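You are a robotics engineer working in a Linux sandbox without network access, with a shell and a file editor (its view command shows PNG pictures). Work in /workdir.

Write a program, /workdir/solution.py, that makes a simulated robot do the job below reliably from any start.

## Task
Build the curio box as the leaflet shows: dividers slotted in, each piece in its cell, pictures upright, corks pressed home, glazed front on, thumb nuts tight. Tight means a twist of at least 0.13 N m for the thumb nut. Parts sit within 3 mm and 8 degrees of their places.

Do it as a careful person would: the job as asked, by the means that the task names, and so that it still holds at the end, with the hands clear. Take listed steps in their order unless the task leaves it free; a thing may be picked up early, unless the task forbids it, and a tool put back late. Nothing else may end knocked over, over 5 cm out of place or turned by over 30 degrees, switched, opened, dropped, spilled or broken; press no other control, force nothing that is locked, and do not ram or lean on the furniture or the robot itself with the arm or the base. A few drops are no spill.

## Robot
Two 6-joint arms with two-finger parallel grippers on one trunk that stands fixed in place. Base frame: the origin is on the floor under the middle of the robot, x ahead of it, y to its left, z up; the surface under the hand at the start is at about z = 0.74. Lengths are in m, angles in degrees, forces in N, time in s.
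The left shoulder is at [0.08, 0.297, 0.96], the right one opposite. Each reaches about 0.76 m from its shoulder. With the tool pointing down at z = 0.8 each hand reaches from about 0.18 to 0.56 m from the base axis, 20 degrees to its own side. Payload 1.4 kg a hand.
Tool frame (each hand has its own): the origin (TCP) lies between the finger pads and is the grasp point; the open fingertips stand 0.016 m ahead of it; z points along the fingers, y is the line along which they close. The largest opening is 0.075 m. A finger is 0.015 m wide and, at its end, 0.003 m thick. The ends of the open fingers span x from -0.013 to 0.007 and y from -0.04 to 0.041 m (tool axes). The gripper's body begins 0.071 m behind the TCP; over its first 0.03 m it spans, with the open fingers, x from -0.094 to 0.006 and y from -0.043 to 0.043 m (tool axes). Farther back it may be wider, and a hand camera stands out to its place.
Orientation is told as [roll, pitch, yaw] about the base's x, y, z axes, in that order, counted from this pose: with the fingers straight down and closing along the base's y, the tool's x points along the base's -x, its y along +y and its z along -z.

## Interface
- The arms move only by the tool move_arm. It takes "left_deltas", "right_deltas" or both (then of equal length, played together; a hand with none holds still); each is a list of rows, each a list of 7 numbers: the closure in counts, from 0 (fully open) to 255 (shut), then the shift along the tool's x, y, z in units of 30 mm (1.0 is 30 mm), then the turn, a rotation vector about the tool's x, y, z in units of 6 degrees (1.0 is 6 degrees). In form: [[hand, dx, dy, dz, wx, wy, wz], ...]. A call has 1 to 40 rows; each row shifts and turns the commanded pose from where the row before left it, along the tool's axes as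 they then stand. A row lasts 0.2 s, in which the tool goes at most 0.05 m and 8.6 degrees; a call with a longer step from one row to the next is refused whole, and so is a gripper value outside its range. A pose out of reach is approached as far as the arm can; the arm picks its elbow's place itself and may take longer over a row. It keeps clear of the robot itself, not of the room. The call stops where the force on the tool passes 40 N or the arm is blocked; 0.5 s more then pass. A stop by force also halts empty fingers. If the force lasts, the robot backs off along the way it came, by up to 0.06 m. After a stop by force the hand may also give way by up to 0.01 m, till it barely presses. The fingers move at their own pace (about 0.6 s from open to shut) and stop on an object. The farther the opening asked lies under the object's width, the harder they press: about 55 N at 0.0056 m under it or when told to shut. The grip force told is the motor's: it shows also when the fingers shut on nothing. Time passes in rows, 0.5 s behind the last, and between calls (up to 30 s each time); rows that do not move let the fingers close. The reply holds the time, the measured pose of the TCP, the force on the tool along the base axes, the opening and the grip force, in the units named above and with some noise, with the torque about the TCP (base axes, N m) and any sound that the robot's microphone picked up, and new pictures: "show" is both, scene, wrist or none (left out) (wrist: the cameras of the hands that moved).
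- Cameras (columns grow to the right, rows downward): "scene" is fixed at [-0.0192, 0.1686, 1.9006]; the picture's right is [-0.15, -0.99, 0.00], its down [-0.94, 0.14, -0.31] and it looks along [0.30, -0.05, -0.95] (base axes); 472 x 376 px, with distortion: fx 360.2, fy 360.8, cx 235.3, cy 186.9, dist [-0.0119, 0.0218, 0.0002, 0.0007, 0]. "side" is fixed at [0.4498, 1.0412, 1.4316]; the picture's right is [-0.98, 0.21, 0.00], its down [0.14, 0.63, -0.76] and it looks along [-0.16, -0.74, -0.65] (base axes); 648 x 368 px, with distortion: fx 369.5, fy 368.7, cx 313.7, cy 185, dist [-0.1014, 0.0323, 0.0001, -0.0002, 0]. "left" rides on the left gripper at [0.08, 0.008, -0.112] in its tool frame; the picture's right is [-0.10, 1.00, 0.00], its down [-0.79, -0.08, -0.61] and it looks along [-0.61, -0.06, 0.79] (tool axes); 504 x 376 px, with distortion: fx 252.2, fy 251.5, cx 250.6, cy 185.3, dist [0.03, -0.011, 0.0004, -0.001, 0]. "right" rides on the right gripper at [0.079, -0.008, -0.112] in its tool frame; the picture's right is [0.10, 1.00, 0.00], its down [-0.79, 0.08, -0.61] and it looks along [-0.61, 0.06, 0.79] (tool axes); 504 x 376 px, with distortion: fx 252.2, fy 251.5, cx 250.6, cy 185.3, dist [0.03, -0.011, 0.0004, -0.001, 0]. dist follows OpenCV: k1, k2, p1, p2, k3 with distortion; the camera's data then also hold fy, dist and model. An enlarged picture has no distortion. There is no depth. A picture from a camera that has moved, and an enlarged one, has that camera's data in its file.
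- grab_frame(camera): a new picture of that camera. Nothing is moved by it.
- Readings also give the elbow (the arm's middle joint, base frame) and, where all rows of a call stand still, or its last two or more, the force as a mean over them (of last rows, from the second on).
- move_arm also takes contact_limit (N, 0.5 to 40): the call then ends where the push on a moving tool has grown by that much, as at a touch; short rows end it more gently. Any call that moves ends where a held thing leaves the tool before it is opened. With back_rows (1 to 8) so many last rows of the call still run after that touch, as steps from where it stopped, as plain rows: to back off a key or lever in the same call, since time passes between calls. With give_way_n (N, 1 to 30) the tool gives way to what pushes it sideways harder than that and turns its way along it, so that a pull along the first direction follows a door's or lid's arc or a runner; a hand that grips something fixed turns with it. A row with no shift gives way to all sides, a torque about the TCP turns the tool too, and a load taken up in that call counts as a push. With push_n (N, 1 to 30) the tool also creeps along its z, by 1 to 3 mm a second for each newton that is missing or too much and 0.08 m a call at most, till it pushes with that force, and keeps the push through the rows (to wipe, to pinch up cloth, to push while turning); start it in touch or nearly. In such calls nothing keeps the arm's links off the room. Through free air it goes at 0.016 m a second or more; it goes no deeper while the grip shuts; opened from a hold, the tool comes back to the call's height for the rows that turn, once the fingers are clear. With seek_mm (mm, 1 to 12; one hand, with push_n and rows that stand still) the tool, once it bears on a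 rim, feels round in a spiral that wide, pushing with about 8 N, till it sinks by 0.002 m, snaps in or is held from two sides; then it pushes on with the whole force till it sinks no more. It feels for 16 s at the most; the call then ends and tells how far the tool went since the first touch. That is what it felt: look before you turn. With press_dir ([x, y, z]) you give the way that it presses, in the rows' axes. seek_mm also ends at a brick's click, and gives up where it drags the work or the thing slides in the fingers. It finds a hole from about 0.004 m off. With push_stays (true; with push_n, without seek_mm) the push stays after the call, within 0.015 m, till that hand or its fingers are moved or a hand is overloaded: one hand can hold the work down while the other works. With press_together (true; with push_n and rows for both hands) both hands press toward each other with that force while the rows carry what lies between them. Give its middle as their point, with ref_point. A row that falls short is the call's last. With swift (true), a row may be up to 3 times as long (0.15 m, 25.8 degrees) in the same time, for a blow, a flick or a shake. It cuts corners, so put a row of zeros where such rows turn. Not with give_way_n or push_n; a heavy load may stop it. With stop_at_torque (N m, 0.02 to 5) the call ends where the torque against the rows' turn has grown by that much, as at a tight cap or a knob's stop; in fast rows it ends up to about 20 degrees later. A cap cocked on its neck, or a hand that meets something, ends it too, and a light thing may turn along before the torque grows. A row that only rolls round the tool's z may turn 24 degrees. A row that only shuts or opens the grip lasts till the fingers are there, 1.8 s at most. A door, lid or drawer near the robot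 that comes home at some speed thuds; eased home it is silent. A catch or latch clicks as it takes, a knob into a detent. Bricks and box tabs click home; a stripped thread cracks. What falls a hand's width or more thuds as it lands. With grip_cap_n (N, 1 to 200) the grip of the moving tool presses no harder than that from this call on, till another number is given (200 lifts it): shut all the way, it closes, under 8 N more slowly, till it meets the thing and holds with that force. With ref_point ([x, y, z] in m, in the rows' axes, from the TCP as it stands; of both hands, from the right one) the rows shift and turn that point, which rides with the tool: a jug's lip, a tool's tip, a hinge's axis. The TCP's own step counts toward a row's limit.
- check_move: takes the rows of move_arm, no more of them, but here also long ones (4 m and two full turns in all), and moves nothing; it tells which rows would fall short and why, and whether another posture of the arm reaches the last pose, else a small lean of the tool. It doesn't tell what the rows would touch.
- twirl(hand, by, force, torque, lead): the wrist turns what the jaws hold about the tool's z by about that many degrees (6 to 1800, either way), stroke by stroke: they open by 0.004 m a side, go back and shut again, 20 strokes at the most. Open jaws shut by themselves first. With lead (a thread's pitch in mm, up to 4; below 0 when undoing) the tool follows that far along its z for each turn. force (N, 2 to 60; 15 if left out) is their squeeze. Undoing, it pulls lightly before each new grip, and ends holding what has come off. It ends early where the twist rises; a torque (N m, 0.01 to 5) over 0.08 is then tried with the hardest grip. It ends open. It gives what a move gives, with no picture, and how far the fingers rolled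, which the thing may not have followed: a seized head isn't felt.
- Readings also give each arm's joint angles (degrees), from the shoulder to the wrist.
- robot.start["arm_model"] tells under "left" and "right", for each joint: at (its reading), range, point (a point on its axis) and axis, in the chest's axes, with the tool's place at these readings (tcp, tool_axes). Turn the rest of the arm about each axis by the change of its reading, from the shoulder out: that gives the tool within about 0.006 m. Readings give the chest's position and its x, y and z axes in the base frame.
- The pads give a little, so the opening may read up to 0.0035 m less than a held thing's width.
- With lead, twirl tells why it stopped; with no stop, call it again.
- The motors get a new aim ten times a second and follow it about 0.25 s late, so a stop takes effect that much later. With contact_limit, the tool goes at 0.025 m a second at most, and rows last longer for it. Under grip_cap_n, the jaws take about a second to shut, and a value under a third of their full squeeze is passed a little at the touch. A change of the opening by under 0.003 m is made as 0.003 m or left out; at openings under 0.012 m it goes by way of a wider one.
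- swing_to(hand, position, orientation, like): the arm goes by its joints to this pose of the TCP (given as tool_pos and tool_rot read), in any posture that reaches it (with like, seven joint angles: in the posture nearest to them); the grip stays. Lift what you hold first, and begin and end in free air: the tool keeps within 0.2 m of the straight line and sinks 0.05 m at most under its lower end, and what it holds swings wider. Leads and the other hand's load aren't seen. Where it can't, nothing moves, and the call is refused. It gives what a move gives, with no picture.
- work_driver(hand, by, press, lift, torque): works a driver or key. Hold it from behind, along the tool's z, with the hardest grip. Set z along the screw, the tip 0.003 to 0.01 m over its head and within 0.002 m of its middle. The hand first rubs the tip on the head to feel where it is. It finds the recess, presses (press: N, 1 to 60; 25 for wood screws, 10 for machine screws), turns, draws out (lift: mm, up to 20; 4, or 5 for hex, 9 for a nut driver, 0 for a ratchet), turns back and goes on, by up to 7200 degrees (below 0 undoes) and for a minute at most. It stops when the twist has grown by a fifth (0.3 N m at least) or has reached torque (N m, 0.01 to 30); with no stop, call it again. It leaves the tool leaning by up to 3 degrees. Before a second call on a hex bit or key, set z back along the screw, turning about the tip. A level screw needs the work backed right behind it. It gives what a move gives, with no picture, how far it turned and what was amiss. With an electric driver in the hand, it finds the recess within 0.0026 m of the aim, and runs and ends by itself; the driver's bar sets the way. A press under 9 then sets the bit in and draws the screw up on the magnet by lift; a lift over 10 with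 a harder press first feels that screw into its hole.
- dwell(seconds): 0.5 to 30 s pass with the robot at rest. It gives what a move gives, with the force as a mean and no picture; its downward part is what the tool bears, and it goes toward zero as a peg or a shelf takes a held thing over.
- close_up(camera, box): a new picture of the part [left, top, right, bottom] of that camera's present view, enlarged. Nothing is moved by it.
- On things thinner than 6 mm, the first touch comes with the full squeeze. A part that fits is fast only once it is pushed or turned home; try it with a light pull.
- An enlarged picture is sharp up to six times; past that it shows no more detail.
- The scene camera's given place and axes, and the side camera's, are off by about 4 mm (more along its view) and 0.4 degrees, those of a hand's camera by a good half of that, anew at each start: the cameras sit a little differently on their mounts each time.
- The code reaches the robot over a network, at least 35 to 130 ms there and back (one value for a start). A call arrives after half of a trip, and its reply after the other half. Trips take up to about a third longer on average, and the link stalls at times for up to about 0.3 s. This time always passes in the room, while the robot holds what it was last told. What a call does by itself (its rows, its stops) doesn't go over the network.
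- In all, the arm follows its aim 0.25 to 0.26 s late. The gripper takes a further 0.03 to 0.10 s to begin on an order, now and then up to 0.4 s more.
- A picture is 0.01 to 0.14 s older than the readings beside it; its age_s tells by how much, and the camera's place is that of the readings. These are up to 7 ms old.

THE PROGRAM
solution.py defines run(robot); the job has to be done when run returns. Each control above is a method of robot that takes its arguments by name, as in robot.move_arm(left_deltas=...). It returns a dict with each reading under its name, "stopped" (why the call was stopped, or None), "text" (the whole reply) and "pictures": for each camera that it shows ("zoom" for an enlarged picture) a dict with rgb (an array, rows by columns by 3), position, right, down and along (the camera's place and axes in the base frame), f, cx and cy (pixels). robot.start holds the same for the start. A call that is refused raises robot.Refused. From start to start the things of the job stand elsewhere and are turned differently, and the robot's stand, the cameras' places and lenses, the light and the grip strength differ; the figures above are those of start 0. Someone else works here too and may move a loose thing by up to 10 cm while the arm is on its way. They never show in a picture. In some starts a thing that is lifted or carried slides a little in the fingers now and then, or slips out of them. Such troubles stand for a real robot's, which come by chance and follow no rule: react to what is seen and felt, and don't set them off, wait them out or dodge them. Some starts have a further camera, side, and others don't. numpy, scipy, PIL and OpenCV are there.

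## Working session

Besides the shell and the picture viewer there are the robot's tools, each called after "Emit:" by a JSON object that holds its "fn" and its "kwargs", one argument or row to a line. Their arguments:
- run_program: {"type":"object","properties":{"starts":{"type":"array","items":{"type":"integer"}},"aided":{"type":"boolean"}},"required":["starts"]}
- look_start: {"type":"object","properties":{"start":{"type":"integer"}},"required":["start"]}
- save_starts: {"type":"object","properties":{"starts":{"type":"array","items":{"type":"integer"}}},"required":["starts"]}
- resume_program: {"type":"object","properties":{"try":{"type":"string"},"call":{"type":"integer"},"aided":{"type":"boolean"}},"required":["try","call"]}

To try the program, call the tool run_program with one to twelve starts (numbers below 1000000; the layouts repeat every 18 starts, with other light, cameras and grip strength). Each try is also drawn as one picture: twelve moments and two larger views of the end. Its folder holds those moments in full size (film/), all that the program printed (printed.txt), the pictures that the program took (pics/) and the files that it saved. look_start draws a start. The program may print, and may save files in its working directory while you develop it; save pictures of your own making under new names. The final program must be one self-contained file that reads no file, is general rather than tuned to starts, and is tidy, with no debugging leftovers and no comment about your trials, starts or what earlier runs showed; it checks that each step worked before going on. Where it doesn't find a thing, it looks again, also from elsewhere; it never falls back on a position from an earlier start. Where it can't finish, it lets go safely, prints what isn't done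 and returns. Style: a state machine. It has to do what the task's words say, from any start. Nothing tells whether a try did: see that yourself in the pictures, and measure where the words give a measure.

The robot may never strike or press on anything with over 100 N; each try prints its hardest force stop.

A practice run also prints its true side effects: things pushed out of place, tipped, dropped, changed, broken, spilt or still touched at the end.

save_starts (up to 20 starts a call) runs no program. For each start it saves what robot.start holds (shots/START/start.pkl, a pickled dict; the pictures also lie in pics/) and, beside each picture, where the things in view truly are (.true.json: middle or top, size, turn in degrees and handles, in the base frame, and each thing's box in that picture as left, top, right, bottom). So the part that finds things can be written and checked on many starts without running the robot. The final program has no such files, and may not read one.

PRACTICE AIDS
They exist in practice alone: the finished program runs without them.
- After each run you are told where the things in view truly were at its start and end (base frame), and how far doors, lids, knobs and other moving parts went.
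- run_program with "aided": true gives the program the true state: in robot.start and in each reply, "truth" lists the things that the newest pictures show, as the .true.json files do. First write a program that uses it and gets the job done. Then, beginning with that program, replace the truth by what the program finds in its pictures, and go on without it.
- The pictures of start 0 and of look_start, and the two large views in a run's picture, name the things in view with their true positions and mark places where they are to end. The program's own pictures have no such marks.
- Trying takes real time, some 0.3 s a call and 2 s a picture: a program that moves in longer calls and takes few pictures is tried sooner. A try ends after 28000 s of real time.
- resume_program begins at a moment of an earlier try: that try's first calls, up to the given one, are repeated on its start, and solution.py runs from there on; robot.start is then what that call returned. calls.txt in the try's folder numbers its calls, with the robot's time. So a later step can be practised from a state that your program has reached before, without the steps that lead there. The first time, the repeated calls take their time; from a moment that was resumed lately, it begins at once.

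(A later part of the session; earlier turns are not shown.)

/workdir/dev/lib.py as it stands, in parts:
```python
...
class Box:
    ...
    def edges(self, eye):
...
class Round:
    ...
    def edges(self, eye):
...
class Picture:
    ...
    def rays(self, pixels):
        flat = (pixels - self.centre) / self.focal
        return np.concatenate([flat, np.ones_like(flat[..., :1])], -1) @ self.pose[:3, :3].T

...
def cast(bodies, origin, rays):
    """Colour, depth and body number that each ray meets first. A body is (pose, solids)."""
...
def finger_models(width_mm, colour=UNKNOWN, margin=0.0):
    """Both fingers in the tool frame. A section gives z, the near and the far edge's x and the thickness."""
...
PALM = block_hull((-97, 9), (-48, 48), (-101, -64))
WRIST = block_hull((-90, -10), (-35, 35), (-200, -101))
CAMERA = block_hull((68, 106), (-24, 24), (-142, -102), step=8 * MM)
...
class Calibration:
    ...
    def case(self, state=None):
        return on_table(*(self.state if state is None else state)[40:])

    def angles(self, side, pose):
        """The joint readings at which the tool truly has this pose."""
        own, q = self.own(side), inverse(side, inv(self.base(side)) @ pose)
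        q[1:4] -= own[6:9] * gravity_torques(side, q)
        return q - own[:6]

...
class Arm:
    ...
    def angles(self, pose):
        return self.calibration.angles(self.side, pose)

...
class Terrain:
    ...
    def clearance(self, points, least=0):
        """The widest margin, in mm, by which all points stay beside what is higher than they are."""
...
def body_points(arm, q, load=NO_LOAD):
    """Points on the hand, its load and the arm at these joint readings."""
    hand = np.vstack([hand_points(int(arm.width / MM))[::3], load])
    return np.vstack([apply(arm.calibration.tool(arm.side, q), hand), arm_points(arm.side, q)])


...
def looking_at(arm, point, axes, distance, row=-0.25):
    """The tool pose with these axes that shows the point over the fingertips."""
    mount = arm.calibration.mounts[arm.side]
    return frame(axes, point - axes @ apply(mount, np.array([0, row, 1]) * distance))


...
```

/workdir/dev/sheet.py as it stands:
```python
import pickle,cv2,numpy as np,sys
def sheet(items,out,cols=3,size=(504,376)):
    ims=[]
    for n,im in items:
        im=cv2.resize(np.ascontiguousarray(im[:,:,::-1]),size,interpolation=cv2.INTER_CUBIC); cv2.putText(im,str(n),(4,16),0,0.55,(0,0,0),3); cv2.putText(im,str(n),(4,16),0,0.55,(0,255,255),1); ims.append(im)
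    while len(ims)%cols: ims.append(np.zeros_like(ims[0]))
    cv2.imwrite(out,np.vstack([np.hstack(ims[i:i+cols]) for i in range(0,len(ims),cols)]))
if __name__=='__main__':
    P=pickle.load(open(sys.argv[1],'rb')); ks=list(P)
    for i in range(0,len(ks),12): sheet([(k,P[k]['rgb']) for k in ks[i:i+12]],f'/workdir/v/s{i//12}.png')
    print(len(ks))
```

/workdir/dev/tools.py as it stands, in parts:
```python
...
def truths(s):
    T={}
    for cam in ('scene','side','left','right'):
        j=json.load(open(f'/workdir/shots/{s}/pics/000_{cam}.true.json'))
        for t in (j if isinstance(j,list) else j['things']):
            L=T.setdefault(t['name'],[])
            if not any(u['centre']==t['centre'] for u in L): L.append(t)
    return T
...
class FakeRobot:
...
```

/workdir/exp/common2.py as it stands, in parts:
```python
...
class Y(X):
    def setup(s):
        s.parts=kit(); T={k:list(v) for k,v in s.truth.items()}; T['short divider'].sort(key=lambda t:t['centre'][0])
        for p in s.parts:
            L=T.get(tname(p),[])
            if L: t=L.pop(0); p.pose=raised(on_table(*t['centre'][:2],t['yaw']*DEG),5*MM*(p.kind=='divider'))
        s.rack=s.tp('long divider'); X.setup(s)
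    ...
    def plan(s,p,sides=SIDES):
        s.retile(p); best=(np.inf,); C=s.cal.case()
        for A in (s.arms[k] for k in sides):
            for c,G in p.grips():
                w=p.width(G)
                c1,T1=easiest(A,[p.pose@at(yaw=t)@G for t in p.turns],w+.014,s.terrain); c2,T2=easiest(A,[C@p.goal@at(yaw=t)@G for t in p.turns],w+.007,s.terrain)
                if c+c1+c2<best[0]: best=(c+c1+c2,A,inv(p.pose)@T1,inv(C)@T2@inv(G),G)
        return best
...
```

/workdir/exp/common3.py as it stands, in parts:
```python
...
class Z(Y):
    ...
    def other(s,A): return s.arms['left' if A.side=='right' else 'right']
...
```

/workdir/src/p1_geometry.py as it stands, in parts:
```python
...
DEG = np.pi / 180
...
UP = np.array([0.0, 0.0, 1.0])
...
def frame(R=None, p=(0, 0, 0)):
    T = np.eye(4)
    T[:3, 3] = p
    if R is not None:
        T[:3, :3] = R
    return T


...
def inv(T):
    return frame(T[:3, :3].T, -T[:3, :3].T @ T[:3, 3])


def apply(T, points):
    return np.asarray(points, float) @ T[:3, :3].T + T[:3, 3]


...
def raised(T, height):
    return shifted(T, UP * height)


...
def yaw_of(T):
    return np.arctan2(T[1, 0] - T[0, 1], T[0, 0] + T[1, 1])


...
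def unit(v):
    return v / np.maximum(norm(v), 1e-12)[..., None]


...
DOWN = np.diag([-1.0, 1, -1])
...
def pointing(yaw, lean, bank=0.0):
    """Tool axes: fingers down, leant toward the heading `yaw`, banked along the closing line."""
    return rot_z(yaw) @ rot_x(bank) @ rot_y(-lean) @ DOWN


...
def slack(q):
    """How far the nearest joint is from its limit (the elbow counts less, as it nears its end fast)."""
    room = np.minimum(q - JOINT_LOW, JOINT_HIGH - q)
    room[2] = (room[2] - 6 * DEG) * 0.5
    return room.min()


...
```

```bash
cd /workdir; cat exp/common.py exp/common2.py exp/common3.py exp/e10.py exp/e11.py dev/build.sh; cat dev/tools.py
```

```text
import pickle, time, sys
np.set_printoptions(precision=1,suppress=True,linewidth=200)
def dump(p,**kw): return dict(rgb=p.rgb,pose=p.pose,told=p.told,focal=p.focal,centre=p.centre,**kw)
def mmdeg(T):
    v=untwist(T); return np.r_[v[:3]/MM,v[3:]/DEG]
class X:
    def __init__(s,robot):
        s.robot=robot; s.cal=Calibration(); s.arms={k:Arm(robot,k,s.cal) for k in SIDES}; s.P={}
        s.truth={}
        for t in robot.start.get('truth',[]): s.truth.setdefault(t['name'],[]).append(t)
        s.log=open('log.txt','w',1)
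    def say(s,*a): print(*a,file=s.log)
    def tp(s,name,i=0):
        t=s.truth[name][i]; return on_table(*t['centre'][:2],t['yaw']*DEG)
    def park(s,side):
        A=s.arms[side]; sg=1 if side=='left' else -1
        s.go(A,frame(pointing(sg*80*DEG,0),[.1,sg*.55,1.0]))
    def go(s,A,T,load=np.zeros((0,3))):
        way=plan_swing(A,A.angles(T),s.terrain,load)
        assert way is not None,'no way'
        return A.swing(*way)
    def setup(s):
        s.cal.loosen_case(.0005,s.tp('black curio case'))
        c=s.cal.case(); s.leaflet=on_table(c[0,3]+.1,c[1,3]+.075)
        s.extra=[]; s.retile()
    def retile(s): s.terrain=Terrain([(s.cal.case(),CASE)]+s.extra,s.leaflet)
    def hand(s,A,colour=UNKNOWN): return (A.pose,finger_models(round(A.width/MM),colour,1.5)+[PALM])
    def free(s,A,T,least=7):
        q=A.angles(T); return slack(q)>4*DEG and s.terrain.clearance(np.vstack([apply(T,hand_points(75))-UP*.03,arm_points(A.side,q)]),least)
    def calibrate(s,side,n=7):
        A=s.arms[side]; c=s.cal.case(); b=bearing(side,c[:3,3]); views=[]
        for yaw,lean,bank,d,o in itertools.product((0,-35,35,-70,70),(20,0,40),(0,-20,20),(.22,.19,.26),(0,-.06,.06)):
            T=looking_at(A,apply(c,[o,0,.02]),pointing(b+yaw*DEG,lean*DEG,bank*DEG),d)
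            if s.free(A,T,12): views.append((T,A.angles(T)))
        pick=[views[0]]
        while len(pick)<n: pick.append(max(views,key=lambda v:min(norm((v[1]-p[1])*[3,2,1.5,1,1,.6]) for p in pick)))
        for k,(T,q) in enumerate(pick):
            s.go(A,T); p=A.picture(); c=s.cal.case(); scen=[TABLE,s.hand(A)]
            sig=[.02,.02,.02,.1,.1,.1]; best=None
            for roll in (0,-3,3,-6,6) if k<3 else (0,):
                start=p.pose@frame(rot_z(roll*DEG))@inv(p.pose)@c
                f=Fit([p],start,CASE,scen,sig,axes=A.pose,reach=56 if k<2 else 30,rounds=(8,6,4,3,2,2))
                if best is None or f.score>best.score: best=f
                if f.score>.75: break
            f=best; pre=mmdeg(inv(A.pose)@f.pose@inv(c)@A.pose)
            sur=s.cal.update(side,A.q,f,s.cal.case,[.5*MM]*3+[.1*DEG]*3) if f.score>.65 else -1
            p.pose=A.camera
            g=Fit([p],A.pose,finger_models(75,FINGER)[:6]+finger_models(75,FINGER)[8:14],[TABLE,(A.pose,finger_models(75)[6:8]+finger_models(75)[14:]+[PALM])],[.004]*3+[.002]*3,reach=12 if k==0 else 0)
            pf=mmdeg(inv(A.pose)@g.pose); s.P[f'cal_{side}{k}']=dump(p,tool=A.pose,w=A.width,q=A.q)
            if f.score<.7 or sur>3: s.say(side,k,f'{f.score:.2f} {f.count} {sur:.1f}',pre,f'fing {g.score:.2f} {g.count}',pf[:3])
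            if g.score>.6: q=A.q; s.cal.update(side,q,g,lambda st:s.cal.tool(side,q,st),[.3*MM]*3+[5*DEG]*3)
        own=s.cal.state[s.cal.PART[side]]; s.say(side,'off',own[:6]/DEG,'sag',own[6:9]/DEG*100,'base',own[9:12]/MM,own[12:14]/DEG,'mount',own[14:17]/MM,own[17:]/DEG)
    def survey(s):
        whole=Picture(s.robot.grab_frame(camera='scene')['pictures']['scene']); P={'scene':dump(whole)}
        u=whole.pixels(np.array([[x,y,.74] for x in (.14,.86) for y in (-.6,.8)]))
        lo,hi=np.clip(u.min(0),0,whole.size),np.clip(u.max(0),0,whole.size)
        a=whole.size/min(6,(whole.pose[2,3]-.74)/whole.focal[0]/.001); n=np.ceil((hi-lo-.15*a)/(.85*a)).astype(int)
        for i,x in enumerate(np.linspace(lo[0],hi[0]-a[0],n[0])):
            for j,y in enumerate(np.linspace(lo[1],hi[1]-a[1],n[1])):
                r=whole.rays(np.array([[x+a[0]*k,y+a[1]*l] for k in (0,.5,1) for l in (0,.5,1)])); W=whole.pose[:3,3]+r*((.74-whole.pose[2,3])/r[:,2:])
                if ((W[:,0]>.14)&(W[:,0]<.86)&(W[:,1]>-.6)&(W[:,1]<.8)).any():
                    P[f't{i}{j}']=dump(Picture(s.robot.close_up(camera='scene',box=[int(x),int(y),int(x+a[0]),int(y+a[1])])['pictures']['zoom']))
        pickle.dump(P,open('survey.pkl','wb')); return P
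    def save(s): pickle.dump(s.P,open('pics.pkl','wb'))
    def rep(s,A,tag,T=None):
        s.say(tag,(A.pose[:3,3]-[0,0,.74])/MM if T is None else (A.pose[:3,3]-T[:3,3])/MM,'c',(A.command[:3,3]-A.reading[:3,3])/MM,'F',A.force,f'w {A.width*1e3:.1f} {A.reply[A.side+"_finger_force"]}',(A.reply['stopped'] or '')[:90])
    def see(s,A,pose,solids,name=None,zoom=True,sig=(.006,.006,.002,.005,.005,.05),reach=14,scen=(),pts=None):
        p=A.picture(); ps=[p]; scen=[TABLE,s.hand(A)]+list(scen)
        f=Fit(ps,pose,solids,scen,sig,reach=reach)
        if zoom:
            W=apply(f.pose,np.vstack([x.corners() for x in solids])*1.3) if pts is None else pts
            ps=[close_up(s.robot,A.side,p,W)]; f=Fit(ps,f.pose,solids,scen,sig,rounds=(8,5,3,2))
        if name: s.P[name]=dump(ps[0],tool=A.pose,fit=f.pose,w=A.width)
        return f
def rack_model(rows=(0,1,2,3)):
    D=[slab(258,3,5,40,(70,170,170),(30,110,110),step=5*MM)]+[slab(130,3,5,40,(250,240,210),(190,175,145),m,5*MM) for m in ((-80,-34),(80,-34),(0,-68))]
    return RACK+[D[i] for i in rows]
def grip_pose(part,yaw,lean,height,bank=0,shift=(0,0)):
    R=pointing(yaw,lean,bank); return frame(R,apply(part,[*shift,height])-R@[0,0,.011])

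NAMES={'jar':'{} pigment jar','reel':'{} cotton reel','block':'{} picture block'}
def tname(p): return NAMES[p.kind].format(p.name.split()[0]) if p.kind in NAMES else {'cork':'cork stopper','front':'glazed front'}.get(p.name,p.name)
class Y(X):
    def setup(s):
        s.parts=kit(); T={k:list(v) for k,v in s.truth.items()}; T['short divider'].sort(key=lambda t:t['centre'][0])
        for p in s.parts:
            L=T.get(tname(p),[])
            if L: t=L.pop(0); p.pose=raised(on_table(*t['centre'][:2],t['yaw']*DEG),5*MM*(p.kind=='divider'))
        s.rack=s.tp('long divider'); X.setup(s)
    def bodies(s,but=None): return [(s.cal.case(),CASE),(s.rack,RACK)]+[(o.pose,o.bulk) for o in s.parts if o is not but and o.pose is not None]
    def retile(s,but=None): s.terrain=Terrain(s.bodies(but),s.leaflet)
    def near(s,p,r=.2): return [(o.pose,o.solids) for o in s.parts if o is not p and o.pose is not None and gap_xy(o.pose,p.pose)<r]
    def part(s,name,i=0): return [p for p in s.parts if p.name==name][i]
    def plan(s,p,sides=SIDES):
        s.retile(p); best=(np.inf,); C=s.cal.case()
        for A in (s.arms[k] for k in sides):
            for c,G in p.grips():
                w=p.width(G)
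                c1,T1=easiest(A,[p.pose@at(yaw=t)@G for t in p.turns],w+.014,s.terrain); c2,T2=easiest(A,[C@p.goal@at(yaw=t)@G for t in p.turns],w+.007,s.terrain)
                if c+c1+c2<best[0]: best=(c+c1+c2,A,inv(p.pose)@T1,inv(C)@T2@inv(G),G)
        return best
    def pick(s,p,A,G1,G,cap=25):
        w=p.width(G); A.jaws(min(.075,w+.022)); p.pose=p.pose@G1@inv(G); T=p.pose@G
        s.go(A,raised(T,HOVER)); scen=s.near(p)+([(s.rack,RACK)] if p.kind=='divider' else [])
        f=s.see(A,p.pose,p.solids,p.name+'_hover',sig=(.008,.008,.003,.005,.005,.05 if len(p.turns)<3 else 1e-4),reach=16,scen=scen,zoom=p.kind not in('divider','front'))
        s.say(p.name,'hover',f'{f.score:.2f}',f.count,mmdeg(inv(p.pose)@f.pose)); 
        if f.score>.5: p.pose=f.pose
        T=p.pose@G; A.line(raised(T,.018)); A.settle(raised(T,.018),1.5*MM,3*MM); A.send([shifted(A.command,T[:3,3]-A.pose[:3,3])],pause=1); A.settle(T,1.2*MM); s.rep(A,'at',T)
        A.jaws(0,grip_cap_n=cap); s.rep(A,'shut',T)
        held=inv(A.pose)@p.pose
        A.line(raised(T,HOVER+.01)); s.rep(A,'lifted',T)
        return s.inhand(A,p,held,'_held')
    def inhand(s,A,p,held,tag,scen=()):
        P=A.pose@held; pic=A.picture(); scen=[TABLE,s.hand(A)]+list(scen)
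        sig=[.003,.003,.003,.03,.06,.03]
        f=Fit([pic],P,p.solids,scen,sig,axes=A.pose,reach=8)
        z=pic
        if p.kind not in('divider','front'):
            z=close_up(s.robot,A.side,pic,apply(f.pose,p.points*1.2)); f=Fit([z],f.pose,p.solids,scen,sig,axes=A.pose,rounds=(10,6,4,3,2))
        s.P[p.name+tag]=dump(z,tool=A.pose,fit=f.pose,w=A.width)
        s.say('inhand',f'{f.score:.2f}',f.count,mmdeg(inv(A.pose)@f.pose@inv(held)))
        return inv(A.pose)@f.pose if f.score>.4 else held
    def aim(s,A,p,held,goal,high):
        s.go(A,raised(s.cal.case()@goal,high+.03)@inv(held),apply(held,p.points)); T=raised(s.cal.case()@goal,high)@inv(held); A.line(T); A.settle(T,1.5*MM)
        pic=A.picture(); c=s.cal.case(); scen=[TABLE,s.hand(A),(A.pose@held,p.bulk)]+[(o.pose,o.solids) for o in s.parts if o.placed]
        f=Fit([pic],c,CASE,scen,[.004]*3+[.01]*3,axes=c@goal,reach=10)
        s.P[p.name+'_aim']=dump(pic,tool=A.pose,fit=f.pose,w=A.width)
        s.say('aim',f'{f.score:.2f}',f.count,mmdeg(inv(c@goal)@f.pose@goal))
        return f.pose@goal

PLAY=np.array([.8,.6,.6,.5,.8,.8])*DEG
class Z(Y):
    def close(s,A,p,pose,sig,tag,reach=24,depths=(-4,-2,2,4),pitches=(),pic=None,scen=()):
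        pic=pic or A.picture(); z=close_up(s.robot,A.side,pic,apply(pose,(p.points-p.points.mean(0))*1.25+p.points.mean(0)))
        mid=apply(pose,p.points.mean(0)); ray=unit(mid-z.pose[:3,3]); ax=frame(A.pose[:3,:3],mid)
        V=[shifted(ax@frame(rot_y(a*DEG))@inv(ax)@pose,ray*d*MM) for d in (0,*depths) for a in (0,*pitches)][1:]
        f=Fit([z],pose,p.bulk,[(A.pose,finger_models(round(A.width/MM),UNKNOWN,1.)+[PALM])]+list(scen),sig,axes=ax,reach=reach,blind=True,rounds=(5,4,3,2),variants=V)
        s.P[p.name+'_'+tag]=dump(z,tool=A.pose,fit=f.pose,w=A.width)
        s.say(tag,f'{f.score:.2f}',f.count,mmdeg(inv(ax)@f.pose@inv(pose)@ax),'y',round(apply(inv(A.pose),apply(f.pose,p.points.mean(0)))[1]/MM,2)); return f
    def pick(s,p,A,G1,G,cap=40):
        w=p.width(G); A.jaws(min(.075,w+.022)); p.pose=p.pose@G1@inv(G); T=p.pose@G
        s.go(A,raised(T,HOVER)); scen=s.near(p)+([(s.rack,RACK)] if p.kind=='divider' else []); pic=A.picture(); small=p.kind not in('divider','front')
        yaw=.05 if len(p.turns)<3 else 1e-4
        f=Fit([pic],p.pose,p.solids,[TABLE,s.hand(A)]+scen,(.008 if small else .002,.008,.001,.002,.002,yaw),reach=16); s.say(p.name,'hover',f'{f.score:.2f}',f.count,mmdeg(inv(p.pose)@f.pose))
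        if f.score>.4: p.pose=f.pose
        if small:
            f=s.close(A,p,p.pose,[.003]*3+[.002,.002,.002 if yaw<.01 else .02],'hover',pic=pic)
            if f.score>.5: p.pose=f.pose
        T=p.pose@G; A.line(raised(T,.018)); A.settle(raised(T,.018),1.5*MM,3*MM); A.send([shifted(A.command,T[:3,3]-A.pose[:3,3])],pause=1); A.settle(T,1.2*MM)
        A.jaws(0,grip_cap_n=cap); s.rep(A,'shut',T)
        held=inv(A.pose)@p.pose; held[1,3]-=apply(held,p.points.mean(0))[1]
        if small: held=inv(A.pose)@s.close(A,p,A.pose@held,[.002,.0005,.002,.01,.004,.01],'shut').pose
        A.line(raised(T,HOVER+.01))
        if small: held=inv(A.pose)@s.close(A,p,A.pose@held,[.001,.0005,.001,.01,.004,.01],'held',depths=()).pose
        return held
    def sight(s,A,others=(),axes=None):
        pic=A.picture(); c=s.cal.case(); scen=[TABLE,s.hand(A)]+list(others)+[(o.pose,o.solids) for o in s.parts if o.placed]
        f=Fit([pic],c,CASE,scen,[.004]*3+[.01]*3,axes=A.pose,reach=9,rounds=(4,3,2,2)); fix=c@inv(f.pose); pic.pose=fix@pic.pose; s.score=f.score
        return pic,fix@A.pose
    def come_down(s,A,T,bias):
        q=[A.angles(raised(T,h))+bias for h in (.010,.004,0)]; way=np.sign(q[2]-q[0]); way[[0,4,5]]=1; back=q[0]-way*PLAY
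        A.send([raised(A.command,.008)]+[forward(A.side,k)[0] for k in (back,back,q[0],q[0],q[1],q[2])])
    def wiggle(s,A,r,turns=2):
        b=A.command; R=rot_z(A.q[0]); A.send([shifted(b,R@[r*np.cos(t),(r+1.5*MM)*np.sin(t),0]) for t in np.arange(6*turns)*np.pi/3]+[b])
    def other(s,A): return s.arms['left' if A.side=='right' else 'right']
    def go(s,A,T,load=NO_LOAD):
        way=plan_swing(A,A.angles(T),s.terrain,load,s.other(A)); assert way is not None,'no way'
        return A.swing(*way)
    def watch(s,A,p,W,H):
        B=s.other(A); pts=apply(W,p.points); edge=np.vstack([o.edges(np.array([0,0,1.]))[0] for o in p.bulk]); load=apply(inv(H),edge[::6])
        tree=cKDTree(np.vstack([body_points(A,A.angles(raised(W,h)@H),load) for h in (0,.04,.09)])); Wp=raised(W,p.entry-p.goal[2,3]); marks=apply(Wp,edge[::len(edge)//60])
        holder=(Wp@H,finger_models(3)+[PALM,WRIST,CAMERA]); best=(-1,); mid=marks.mean(0); sg=1 if B.side=='left' else -1
        for yaw,lean,d in itertools.product(np.arange(0,131,10)*-sg,(0,12,24),(.25,.29,.33)):
            T=looking_at(B,mid,pointing(yaw*DEG,lean*DEG),d,-.36); q=B.angles(T)
            if slack(q)<6*DEG: continue
            body=body_points(B,q)
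            if not s.terrain.clearance(body-UP*.02,12) or tree.query(body[::3])[0].min()<.055: continue
            cam=T@s.cal.mounts[B.side]; L=apply(inv(cam),marks); rays=marks-cam[:3,3]
            seen=np.mean((abs(L[:,0]/L[:,2])<.93)&(abs(L[:,1]/L[:,2])<.7)&(cast([holder,(T,finger_models(75)+[PALM])],cam[:3,3],rays)[1]>1))
            side=abs(unit(rays.mean(0))@W[:3,1]) if p.kind=='divider' else 1
            v=seen**2*min(side,.5)/d**.5
            if v>best[0]: best=(v,T,yaw,lean,d,seen,side)
        s.say('watch',best[2:]); s.go(B,best[1]); return s.sight(B)[0].pose
    def both(s,A,p,held,cam,tag=None,wide=False,axes=None):
        B=s.other(A); pic,tool=s.sight(A,[(A.pose@held,p.bulk)]); side=B.picture(); side.pose=cam; P=tool@held
        z=close_up(s.robot,B.side,side,apply(P,(p.points-p.points.mean(0))*[1.1,1.1,1.3]+p.points.mean(0)))
        scen=[TABLE,(s.cal.case(),CASE),(tool,finger_models(round(A.width/MM),UNKNOWN,1.5)+[PALM,CAMERA]),(cam@inv(B.camera)@B.pose,s.hand(B)[1])]+[(o.pose,o.solids) for o in s.parts if o.placed]
        f=Fit([z,pic],P,p.solids,scen,[.004,.001,.004,.01,.05,.005],axes=tool,reach=14 if wide else 0,rounds=(7,5,3,2,2),blind=False,variants=[tool@frame(rot_y(a*DEG))@held for a in (-6,-4,-2,2,4,6)])
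        if tag:
            s.P[p.name+'_'+tag]=dump(z,tool=tool,fit=f.pose,w=A.width); s.P[p.name+'_'+tag+'b']=dump(pic,tool=tool,fit=f.pose,w=A.width)
        s.fit=f; return tool,inv(tool)@f.pose
def run(robot):
    x=Z(robot); x.setup(); rng=np.random.default_rng(1)
    try:
        x.park('left'); x.park('right'); x.calibrate('right')
        for name in ('green jar','cork','fish block','red reel'):
            p=x.part(name,2 if name=='cork' else 0)
            if name=='cork': p.pose,x.part('cork',1).pose=x.part('cork',1).pose,None
            if p.kind=='block': p.turns=[0,np.pi]
            _,A,G1,goal,G=x.plan(p,['right']); x.say(name,'q',A.angles(x.cal.case()@goal@G)/DEG)
            held=x.pick(p,A,G1,G); depth=p.entry-goal[2,3]; H=inv(held); c=x.cal.case(); W=c@goal; R=rot_z(bearing('right',W[:3,3]))
            x.go(A,raised(W,.065)@H,apply(held,p.points)); x.close(A,p,A.pose@held,[.001,.0005,.001,.01,.004,.01],'held2',depths=()); A.line(raised(W,depth+.012)@H)
            def where():
                _,tool=x.sight(A,[(A.pose@held,p.bulk)]); P=tool@held
                return tool,np.r_[(P[:3,3]-W[:3,3])@R/MM,rotvec(P[:3,:3]@W[:3,:3].T)@R/DEG]
            bias=np.zeros(6); n=0
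            for k in range(5):
                T=raised(W,depth+.003)@H; out=[]
                for j in range(6):
                    x.come_down(A,T,bias); tool,w=where(); out.append(w[:3]-[0,0,depth/MM+3]); n+=1
                    bias+=(A.angles(T)-A.angles(tool))*(1 if n==1 else .5)
                    if norm(w[:2])<.5 and abs(out[-1][2])<2: break
                b=A.command; A.send([raised(b,-.003),raised(b,-.005),raised(b,-.008)]); w=where()[1]; F=A.force[2]
                x.wiggle(A,.002); w2=where()[1]; x.say(k,*out,'| down',w,F,w2[:3],f'{x.score:.2f}')
                if k<4: A.line(raised(W,depth+.008)@H)
            b=A.command; A.send([raised(b,-depth*k/4) for k in (1,2,3,4)]); x.wiggle(A,.002,1); x.say('final',where()[1],A.force)
            if p.kind=='cork':
                for k in range(8): A.send([raised(A.command,-.006)]); x.say('press',where()[1],A.force,A.reply['stopped'],A.reply['text'].split('sound')[1][:60] if 'sound' in A.reply['text'] else '')
                A.send([raised(A.command,.046)])
            x.close(A,p,A.pose@held,[.001,.0005,.001,.01,.02,.01],'held3',depths=(),scen=[(c,CASE)]); A.jaws(A.width+.008); A.line(raised(A.pose,.07)); p.pose=x.cal.case()@goal; p.placed=True
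            r=robot.grab_frame(camera='right'); x.say([(t['centre'],t['tilt'],t['foot_top_z']) for t in r['truth'] if t['name'] in(tname(p),)])
    finally: x.save()
def run(robot):
    x=Z(robot); x.setup()
    try:
        x.park('left'); x.park('right'); x.calibrate('right'); x.park('right'); x.calibrate('left'); x.park('left')
        for i,p in enumerate(x.parts[:4]):
            _,A,G1,goal,G=x.plan(p,['right']); x.say(p.name,'q',A.angles(x.cal.case()@goal@G)/DEG,'G',G[:3,3]/MM,np.arccos(-G[2,2])/DEG)
            held=x.pick(p,A,G1,G,cap=200); depth=p.entry-goal[2,3]; c=x.cal.case(); W=c@goal; L=p.points[:,0].max()
            cam=x.watch(A,p,W,inv(held)); x.go(A,raised(W,.065)@inv(held),apply(held,p.points))
            end=np.sign(G[0,3]) if abs(G[0,3])>.012 else np.sign(G[0,0]); h0=held
            def where(tag=None,wide=False):
                nonlocal held
                tool,held=x.both(A,p,held,cam,tag,wide); P=inv(W)@tool@held; e=(apply(P,[[end*L,0,0],[-end*L,0,0]])-[[end*L,0,depth],[-end*L,0,depth]])/MM
                return tool,e,f'{e[0]*[end,1,1]} {e[1,1:]} bank {rotvec(P[:3,:3])[0]/DEG:.1f} h {mmdeg(held@inv(h0))[[0,1,2,4,5]]} {x.fit.score:.2f} F {A.force}'
            x.say('hover',where(f'{i}a',True)[2]); h0=held
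            def pose(back,side,z,rise,swing=0): return W@at(end*L-end*back,side,depth+z)@frame(rot_z(-end*swing/2/L)@rot_y(end*rise/2/L))@at(-end*L)
            bias=np.zeros(6); A.line(pose(.001,0,.012,.007)@inv(held))
            for j in range(8):
                T=pose(.001,0,.003,.007)@inv(held); x.come_down(A,T,bias); tool,e,t=where(); x.say(' up',t)
                bias+=(A.angles(T)-A.angles(tool))*(1 if j==0 else .5)
                if abs(e[0,1])<.3 and abs(e[1,1])<.8 and abs(e[0,0]*end+1)<.8 and abs(e[0,2]-3)<2: break
            def cmd(*a): return forward(A.side,A.angles(pose(*a)@inv(held))+bias)[0]
            A.send([cmd(.001,0,z,.007) for z in (0,-.002,-.004)]); _,e,t=where(f'{i}b'); x.say(' down',t)
            for amp in (.003,.0045,.006):
                if e[0,2]<-1.5: break
                A.send([cmd(.001,v,-.004,.007) for v in (amp,amp,-amp,-amp,amp,amp,-amp,-amp,0)]); _,e,t=where(); x.say(' sweep',t)
            A.send([cmd(b,0,-.005,r) for b,r in ((-.002,.007),(-.003,.005),(-.003,.002),(-.003,0),(-.003,-.002))]); _,e,t=where(); x.say(' level',t)
            for amp in (.004,.007,.010,.013):
                if e[1,2]<-1.5: break
                A.send([cmd(-.003,0,-.005,-.002,v) for v in (amp,amp,-amp,-amp,amp,amp,-amp,-amp,0)]); _,e,t=where(); x.say(' swing',t)
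            for k in range(8):
                z=max(e[:,2].mean()*MM-.012,-depth-.005); A.send([cmd(0,0,v,0) for v in np.linspace(e[:,2].mean()*MM,z,4)[1:]]); last=e[:,2].mean(); _,e,t=where(); x.say(' push',t)
                if e[:,2].max()<-depth/MM+1: break
                if e[:,2].mean()>last-3: x.wiggle(A,.002); _,e,t=where(); x.say(' wig',t)
            A.jaws(.016); A.line(raised(A.pose,.06)); p.pose=W; p.placed=True
            r=robot.grab_frame(camera='left'); x.say([(t['centre'],t['tilt'],t['foot_top_z']) for t in r['truth'] if t['name'] in(tname(p),)])
    finally: x.save()
#!/bin/bash
cd /workdir; cat src/p*.py > dev/lib.py
cat dev/lib.py "$@" > solution.py
python3 -m py_compile solution.py
import sys; sys.path.insert(0,'/workdir/dev')
from lib import *; import pickle,json,glob,time
from sheet import sheet
np.set_printoptions(precision=1,suppress=True,linewidth=200)
def mk(d):
    p=Picture.__new__(Picture); p.__dict__.update(d); p.grains={}; p.size=np.array(p.rgb.shape[1::-1]); p.smooth=cv2.GaussianBlur(p.rgb.astype(np.float32),(0,0),.7); return p
def load(f): return {k:mk(v) for k,v in pickle.load(open(f,'rb')).items()}
def overlay(p,pose,solids,scen,k=1,im=None,col=(255,0,0),blind=False):
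    im=cv2.resize(p.rgb,None,fx=k,fy=k,interpolation=cv2.INTER_CUBIC) if im is None else im
    e=Edges(p,pose,solids,scen,blind)
    for u in (p.pixels(apply(pose,e.points))+.5)*k-.5: cv2.circle(im,(int(round(u[0]*8)),int(round(u[1]*8))),11,col,-1,cv2.LINE_AA,3)
    return im
def mmdeg(T):
    v=untwist(T); return np.r_[v[:3]/MM,v[3:]/DEG]
from scipy.optimize import least_squares
def bundle(fn,G,free,groups,widths=(8,5,3,2,2),gs=2.0,blind=False):
    """groups: [pictures,pose,scenery,sigma(6)] ; poses are updated in place"""
    G=dict(G); G0=dict(G); n=len(free); P0=[g[1] for g in groups]
    for w in widths:
        S=fn(G); SS=[fn({**G,k:G[k]+1e-5}) for k in free]; R=[];J=[];W=[]
        for i,g in enumerate(groups):
            for p in g[0]:
                e=Edges(p,g[1],S,g[2],blind)
                if not len(e.points): continue
                e.measure(g[1],w); r,sl=e.linearise(g[1],g[1]); j=np.zeros((len(r),n+6*len(groups))); j[:,n+6*i:n+6*i+6]=sl*g[3]; eye=apply(inv(g[1]),p.pose[:3,3])
                for a,s in enumerate(SS):
                    q=np.vstack([o.edges(eye)[0] for o in s]); j[:,a]=((q[e.index]-e.points)*sl[:,:3]).sum(1)/1e-5
                R.append(r);J.append(j);W.append(e.weight)
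        r,J,W=np.concatenate(R),np.vstack(J),np.concatenate(W); pr=np.r_[np.full(n,gs**-2),np.ones(6*len(groups))]
        x0=np.r_[[G[k]-G0[k] for k in free],np.concatenate([untwist(inv(a)@g[1])/g[3] for a,g in zip(P0,groups)])]; x=0*x0
        for it in range(5):
            V=W/(1+((r-J@x)/(.4*w/(1+.5*it)+.2))**2)**2; H=J.T@(J*V[:,None])+np.diag(pr); x=np.linalg.solve(H,J.T@(V*r)-pr*x0)
        for a,k in enumerate(free): G[k]+=x[a]
        for i,g in enumerate(groups): g[1]=g[1]@twist(x[n+6*i:n+6*i+6]*g[3])
    print({k:round(float(G[k]),2) for k in free},'inl',np.mean((np.abs(r-J@x)<1)&(W>.3)).round(2),len(r)); return G
def truths(s):
    T={}
    for cam in ('scene','side','left','right'):
        j=json.load(open(f'/workdir/shots/{s}/pics/000_{cam}.true.json'))
        for t in (j if isinstance(j,list) else j['things']):
            L=T.setdefault(t['name'],[])
            if not any(u['centre']==t['centre'] for u in L): L.append(t)
    return T
NAMES={'jar':'{} pigment jar','reel':'{} cotton reel','block':'{} picture block'}
def tname(p): return NAMES[p.kind].format(p.name.split()[0]) if p.kind in NAMES else {'cork':'cork stopper','front':'glazed front'}.get(p.name,p.name)
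class FakeRobot:
    def __init__(s,st): s.start=pickle.load(open(f'/workdir/shots/{st}/start.pkl','rb'))
LEAF=[(103,55),(114,124),(100,45),(137,61),(106,109),(102,50),(102,73),(116,62),(100,40),(122,60),(118,85),(106,79),(100,78),(100,41),(102,52),(133,50),(108,73),(112,118)]
```

View /workdir/start0/pics/000_scene.png

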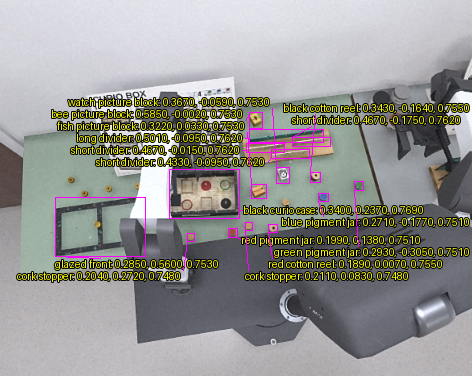

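```bash
cd /workdir; cat runs/020_start11/log.txt; cat > dev/t28.py <<'EOF'
from tools import *
exec(open('/workdir/exp/common.py').read()); exec(open('/workdir/exp/common2.py').read()); exec(open('/workdir/exp/common3.py').read())
import os; os.chdir('/tmp')
st=int(sys.argv[1]); r=FakeRobot(st); r.start['truth']=[t for L in truths(st).values() for t in L]
x=Z(r); x.setup(); s=x
for p in x.parts[:4]:
    _,A,G1,goal,G=x.plan(p,['right']); W=x.cal.case()@goal; H=G; A.width=.003
    B=s.other(A); edge=np.vstack([o.edges(np.array([0,0,1.]))[0] for o in p.bulk]); load=apply(inv(H),edge[::6])
    tree=cKDTree(np.vstack([body_points(A,A.angles(raised(W,h)@H),load) for h in (0,.04,.09)])); Wp=raised(W,p.entry-p.goal[2,3]); marks=apply(Wp,edge[::len(edge)//60])
    holder=(Wp@H,finger_models(3)+[PALM,WRIST,CAMERA]); mid=marks.mean(0); sg=1 if B.side=='left' else -1
    print(p.name,mid,(W@H)[:3,3]*1e3,yaw_of(W@H@frame(DOWN))/DEG); out=[]; why={}
    for yaw,lean,d,row in itertools.product(np.arange(-30,131,10)*-sg,(-12,0,12,24,36),(.25,.29,.33,.38,.43),(-.36,-.15,-.5)):
        T=looking_at(B,mid,pointing(yaw*DEG,lean*DEG),d,row); q=B.angles(T)
        if slack(q)<6*DEG: why['slack']=why.get('slack',0)+1; continue
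        body=body_points(B,q)
        if not s.terrain.clearance(body-UP*.02,12): why['terrain']=why.get('terrain',0)+1; continue
        if tree.query(body[::3])[0].min()<.055: why['arm']=why.get('arm',0)+1; continue
        cam=T@s.cal.mounts[B.side]; L=apply(inv(cam),marks); rays=marks-cam[:3,3]
        seen=np.mean((abs(L[:,0]/L[:,2])<.93)&(abs(L[:,1]/L[:,2])<.7)&(cast([holder,(T,finger_models(75)+[PALM])],cam[:3,3],rays)[1]>1))
        side=abs(unit(rays.mean(0))@W[:3,1]); out.append((round(seen**2*min(side,.5)/d**.5,2),yaw,lean,d,row,round(seen,2),round(side,2),(cam[:3,3]*1e3).round()))
    print(why); out.sort(key=lambda o:-o[0])
    for o in out[:5]: print('  ',*o)
EOF
cd dev; python3 t28.py 11
```

```text
right off [ 0.  -0.   0.3  1.1 -1.  -2.7] sag [ 2.3  1.7 54.5] base [ 7.5 -1.5  1.8] [-1.1 -0.6] mount [ 1.1 -0.4 -0.5] [-0.1 -0.1 -0.1]
left off [-0.2  0.   0.5  0.8 -0.6  0.8] sag [ 2.1  4.8 46.9] base [ 6.8 -1.5  1.7] [ 0.1 -0.3] mount [1.8 1.6 1.4] [-0.   0.1  0.1]
long divider q [ 50.3  52.8  73.4  26.9 -18.3 -31.5] G [-5.5  0.  38.9] 29.99999999999999
long divider hover 0.84 68 [ 0.1 -3.1  0.   0.   0.  -0.2]
shut [-0.4 -1.2 -0.8] c [-0.1 -1.2 -3. ] F [-2.7 -0.3  0.1] w 2.1 59.9 
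watch ()
long divider [0.4 0.1 0.8] [383.9 123.5 784.9] 89.0
{'slack': 660, 'arm': 489, 'terrain': 7}
   0.72 0 36 0.33 -0.36 0.91 0.81 [ 101.  136. 1005.]
   0.72 -10 36 0.33 -0.36 0.91 0.79 [ 107.  185. 1005.]
   0.72 -10 36 0.33 -0.5 0.91 0.72 [ 119.  180. 1050.]
   0.72 -20 36 0.33 -0.36 0.91 0.75 [ 121.  233. 1005.]
   0.72 -30 36 0.33 -0.36 0.91 0.69 [ 144.  277. 1005.]
short divider [0.4 0.2 0.8] [376.9 193.1 783.2] -1.0000000000000013
{'slack': 673, 'arm': 571, 'terrain': 7}
   0.7 -70 36 0.33 -0.15 0.89 0.86 [296. 482. 938.]
   0.67 -80 36 0.33 -0.36 0.88 0.8 [ 346.  474. 1004.]
   0.67 -80 36 0.33 -0.15 0.88 0.9 [348. 493. 938.]
   0.65 -50 36 0.38 -0.15 0.89 0.71 [175. 471. 959.]
   0.65 -60 36 0.38 -0.15 0.89 0.8 [227. 503. 959.]
short divider [0.4 0.1 0.8] [379.1  65.1 785.1] -1.0000000000000016
{'slack': 678, 'arm': 501, 'terrain': 7}
   0.72 -90 36 0.33 -0.15 0.91 0.91 [399. 367. 938.]
   0.72 -100 36 0.33 -0.15 0.91 0.89 [451. 360. 938.]
   0.7 -60 36 0.33 -0.15 0.89 0.8 [245. 335. 938.]
   0.7 -60 36 0.33 -0.5 0.89 0.64 [ 253.  302. 1048.]
   0.7 -70 36 0.33 -0.36 0.89 0.76 [ 296.  335. 1004.]
short divider [0.4 0.1 0.8] [378.5 129.1 784.9] -1.0000000000000013
{'slack': 653, 'arm': 558, 'terrain': 7}
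   0.72 -80 36 0.33 -0.15 0.91 0.9 [347. 429. 938.]
   0.7 -60 36 0.33 -0.15 0.89 0.8 [246. 399. 938.]
   0.7 -70 36 0.33 -0.15 0.89 0.86 [295. 418. 938.]
   0.7 -80 36 0.33 -0.36 0.89 0.8 [ 345.  410. 1004.]
   0.7 -80 36 0.33 -0.5 0.89 0.72 [ 344.  396. 1048.]
```

```bash
cd /workdir; python3 - <<'EOF'
s=open('exp/common3.py').read()
s=s.replace("for yaw,lean,d in itertools.product(np.arange(0,131,10)*-sg,(0,12,24),(.25,.29,.33)):\n            T=looking_at(B,mid,pointing(yaw*DEG,lean*DEG),d,-.36); q=B.angles(T)\n            if slack(q)<6*DEG: continue",
"for yaw,lean,d,row in itertools.product(np.arange(0,131,15)*-sg,(12,24,36,48),(.29,.33,.38),(-.15,-.36)):\n            T=looking_at(B,mid,pointing(yaw*DEG,lean*DEG),d,row); q=B.angles(T)\n            if slack(q)<6*DEG or (T@s.cal.mounts[B.side])[0,3]<.15: continue")
open('exp/common3.py','w').write(s)
EOF
dev/build.sh exp/common.py exp/common2.py exp/common3.py exp/e11.py
```

```text
(no output)
```

Emit:
{"fn": "run_program", "kwargs": {
  "starts": [11],
  "aided": true
}}

```text
start 11: the program ran to its end; ended at 291 s after 355 calls; force stops 0; side effects: none; picture: runs/021_start11/film.png
truly, at the start (base frame, m): black curio case middle [0.384, 0.129, 0.769], turned -91.0 degrees; long divider middle [0.561, -0.233, 0.762], turned -89.0 degrees; short divider middle [0.526, -0.154, 0.762], turned -89.0 degrees; short divider middle [0.528, -0.314, 0.762], turned -89.0 degrees; short divider middle [0.493, -0.234, 0.762], turned -89.0 degrees; red pigment jar middle [0.263, 0.266, 0.751], turned -52.0 degrees; blue pigment jar middle [0.397, -0.352, 0.751], turned 60.0 degrees; green pigment jar middle [0.384, -0.082, 0.751], turned -3.0 degrees; red cotton reel middle [0.301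, -0.177, 0.755], turned -61.0 degrees; black cotton reel middle [0.423, -0.294, 0.755], turned 72.0 degrees; fish picture block middle [0.435, -0.056, 0.753], turned -177.0 degrees; bee picture block middle [0.328, -0.247, 0.753], turned 150.0 degrees; watch picture block middle [0.266, 0.019, 0.753], turned -80.0 degrees; glazed front middle [0.318, 0.461, 0.753], turned -84.0 degrees; cork stopper middle [0.249, 0.17, 0.748], turned 129.0 degrees; cork stopper middle [0.383, -0.163, 0.748], turned -6.0 degrees
truly, at the end (base frame, m): black curio case middle [0.384, 0.129, 0.769], turned -91.0 degrees; long divider middle [0.385, 0.129, 0.764], turned -91.0 degrees; short divider middle [0.383, 0.066, 0.764], turned 179.0 degrees; short divider middle [0.385, 0.13, 0.764], turned -1.0 degrees; short divider middle [0.386, 0.194, 0.764], turned 179.0 degrees; red pigment jar middle [0.263, 0.266, 0.751], turned -52.0 degrees; blue pigment jar middle [0.397, -0.352, 0.751], turned 60.0 degrees; green pigment jar middle [0.384, -0.082, 0.751], turned -3.0 degrees; red cotton reel middle [0.301, -0.177, 0.755], turned -61.0 degrees; black cotton reel middle [0.423, -0.294, 0.755], turned 72.0 degrees; fish picture block middle [0.435, -0.056, 0.753], turned -177.0 degrees; bee picture block middle [0.328, -0.247, 0.753], turned 150.0 degrees; watch picture block middle [0.266, 0.019, 0.753], turned -80.0 degrees; glazed front middle [0.318, 0.461, 0.753], turned -84.0 degrees; cork stopper middle [0.249, 0.17, 0.748], turned 129.0 degrees; cork stopper middle [0.383, -0.163, 0.748], turned -6.0 degrees
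```

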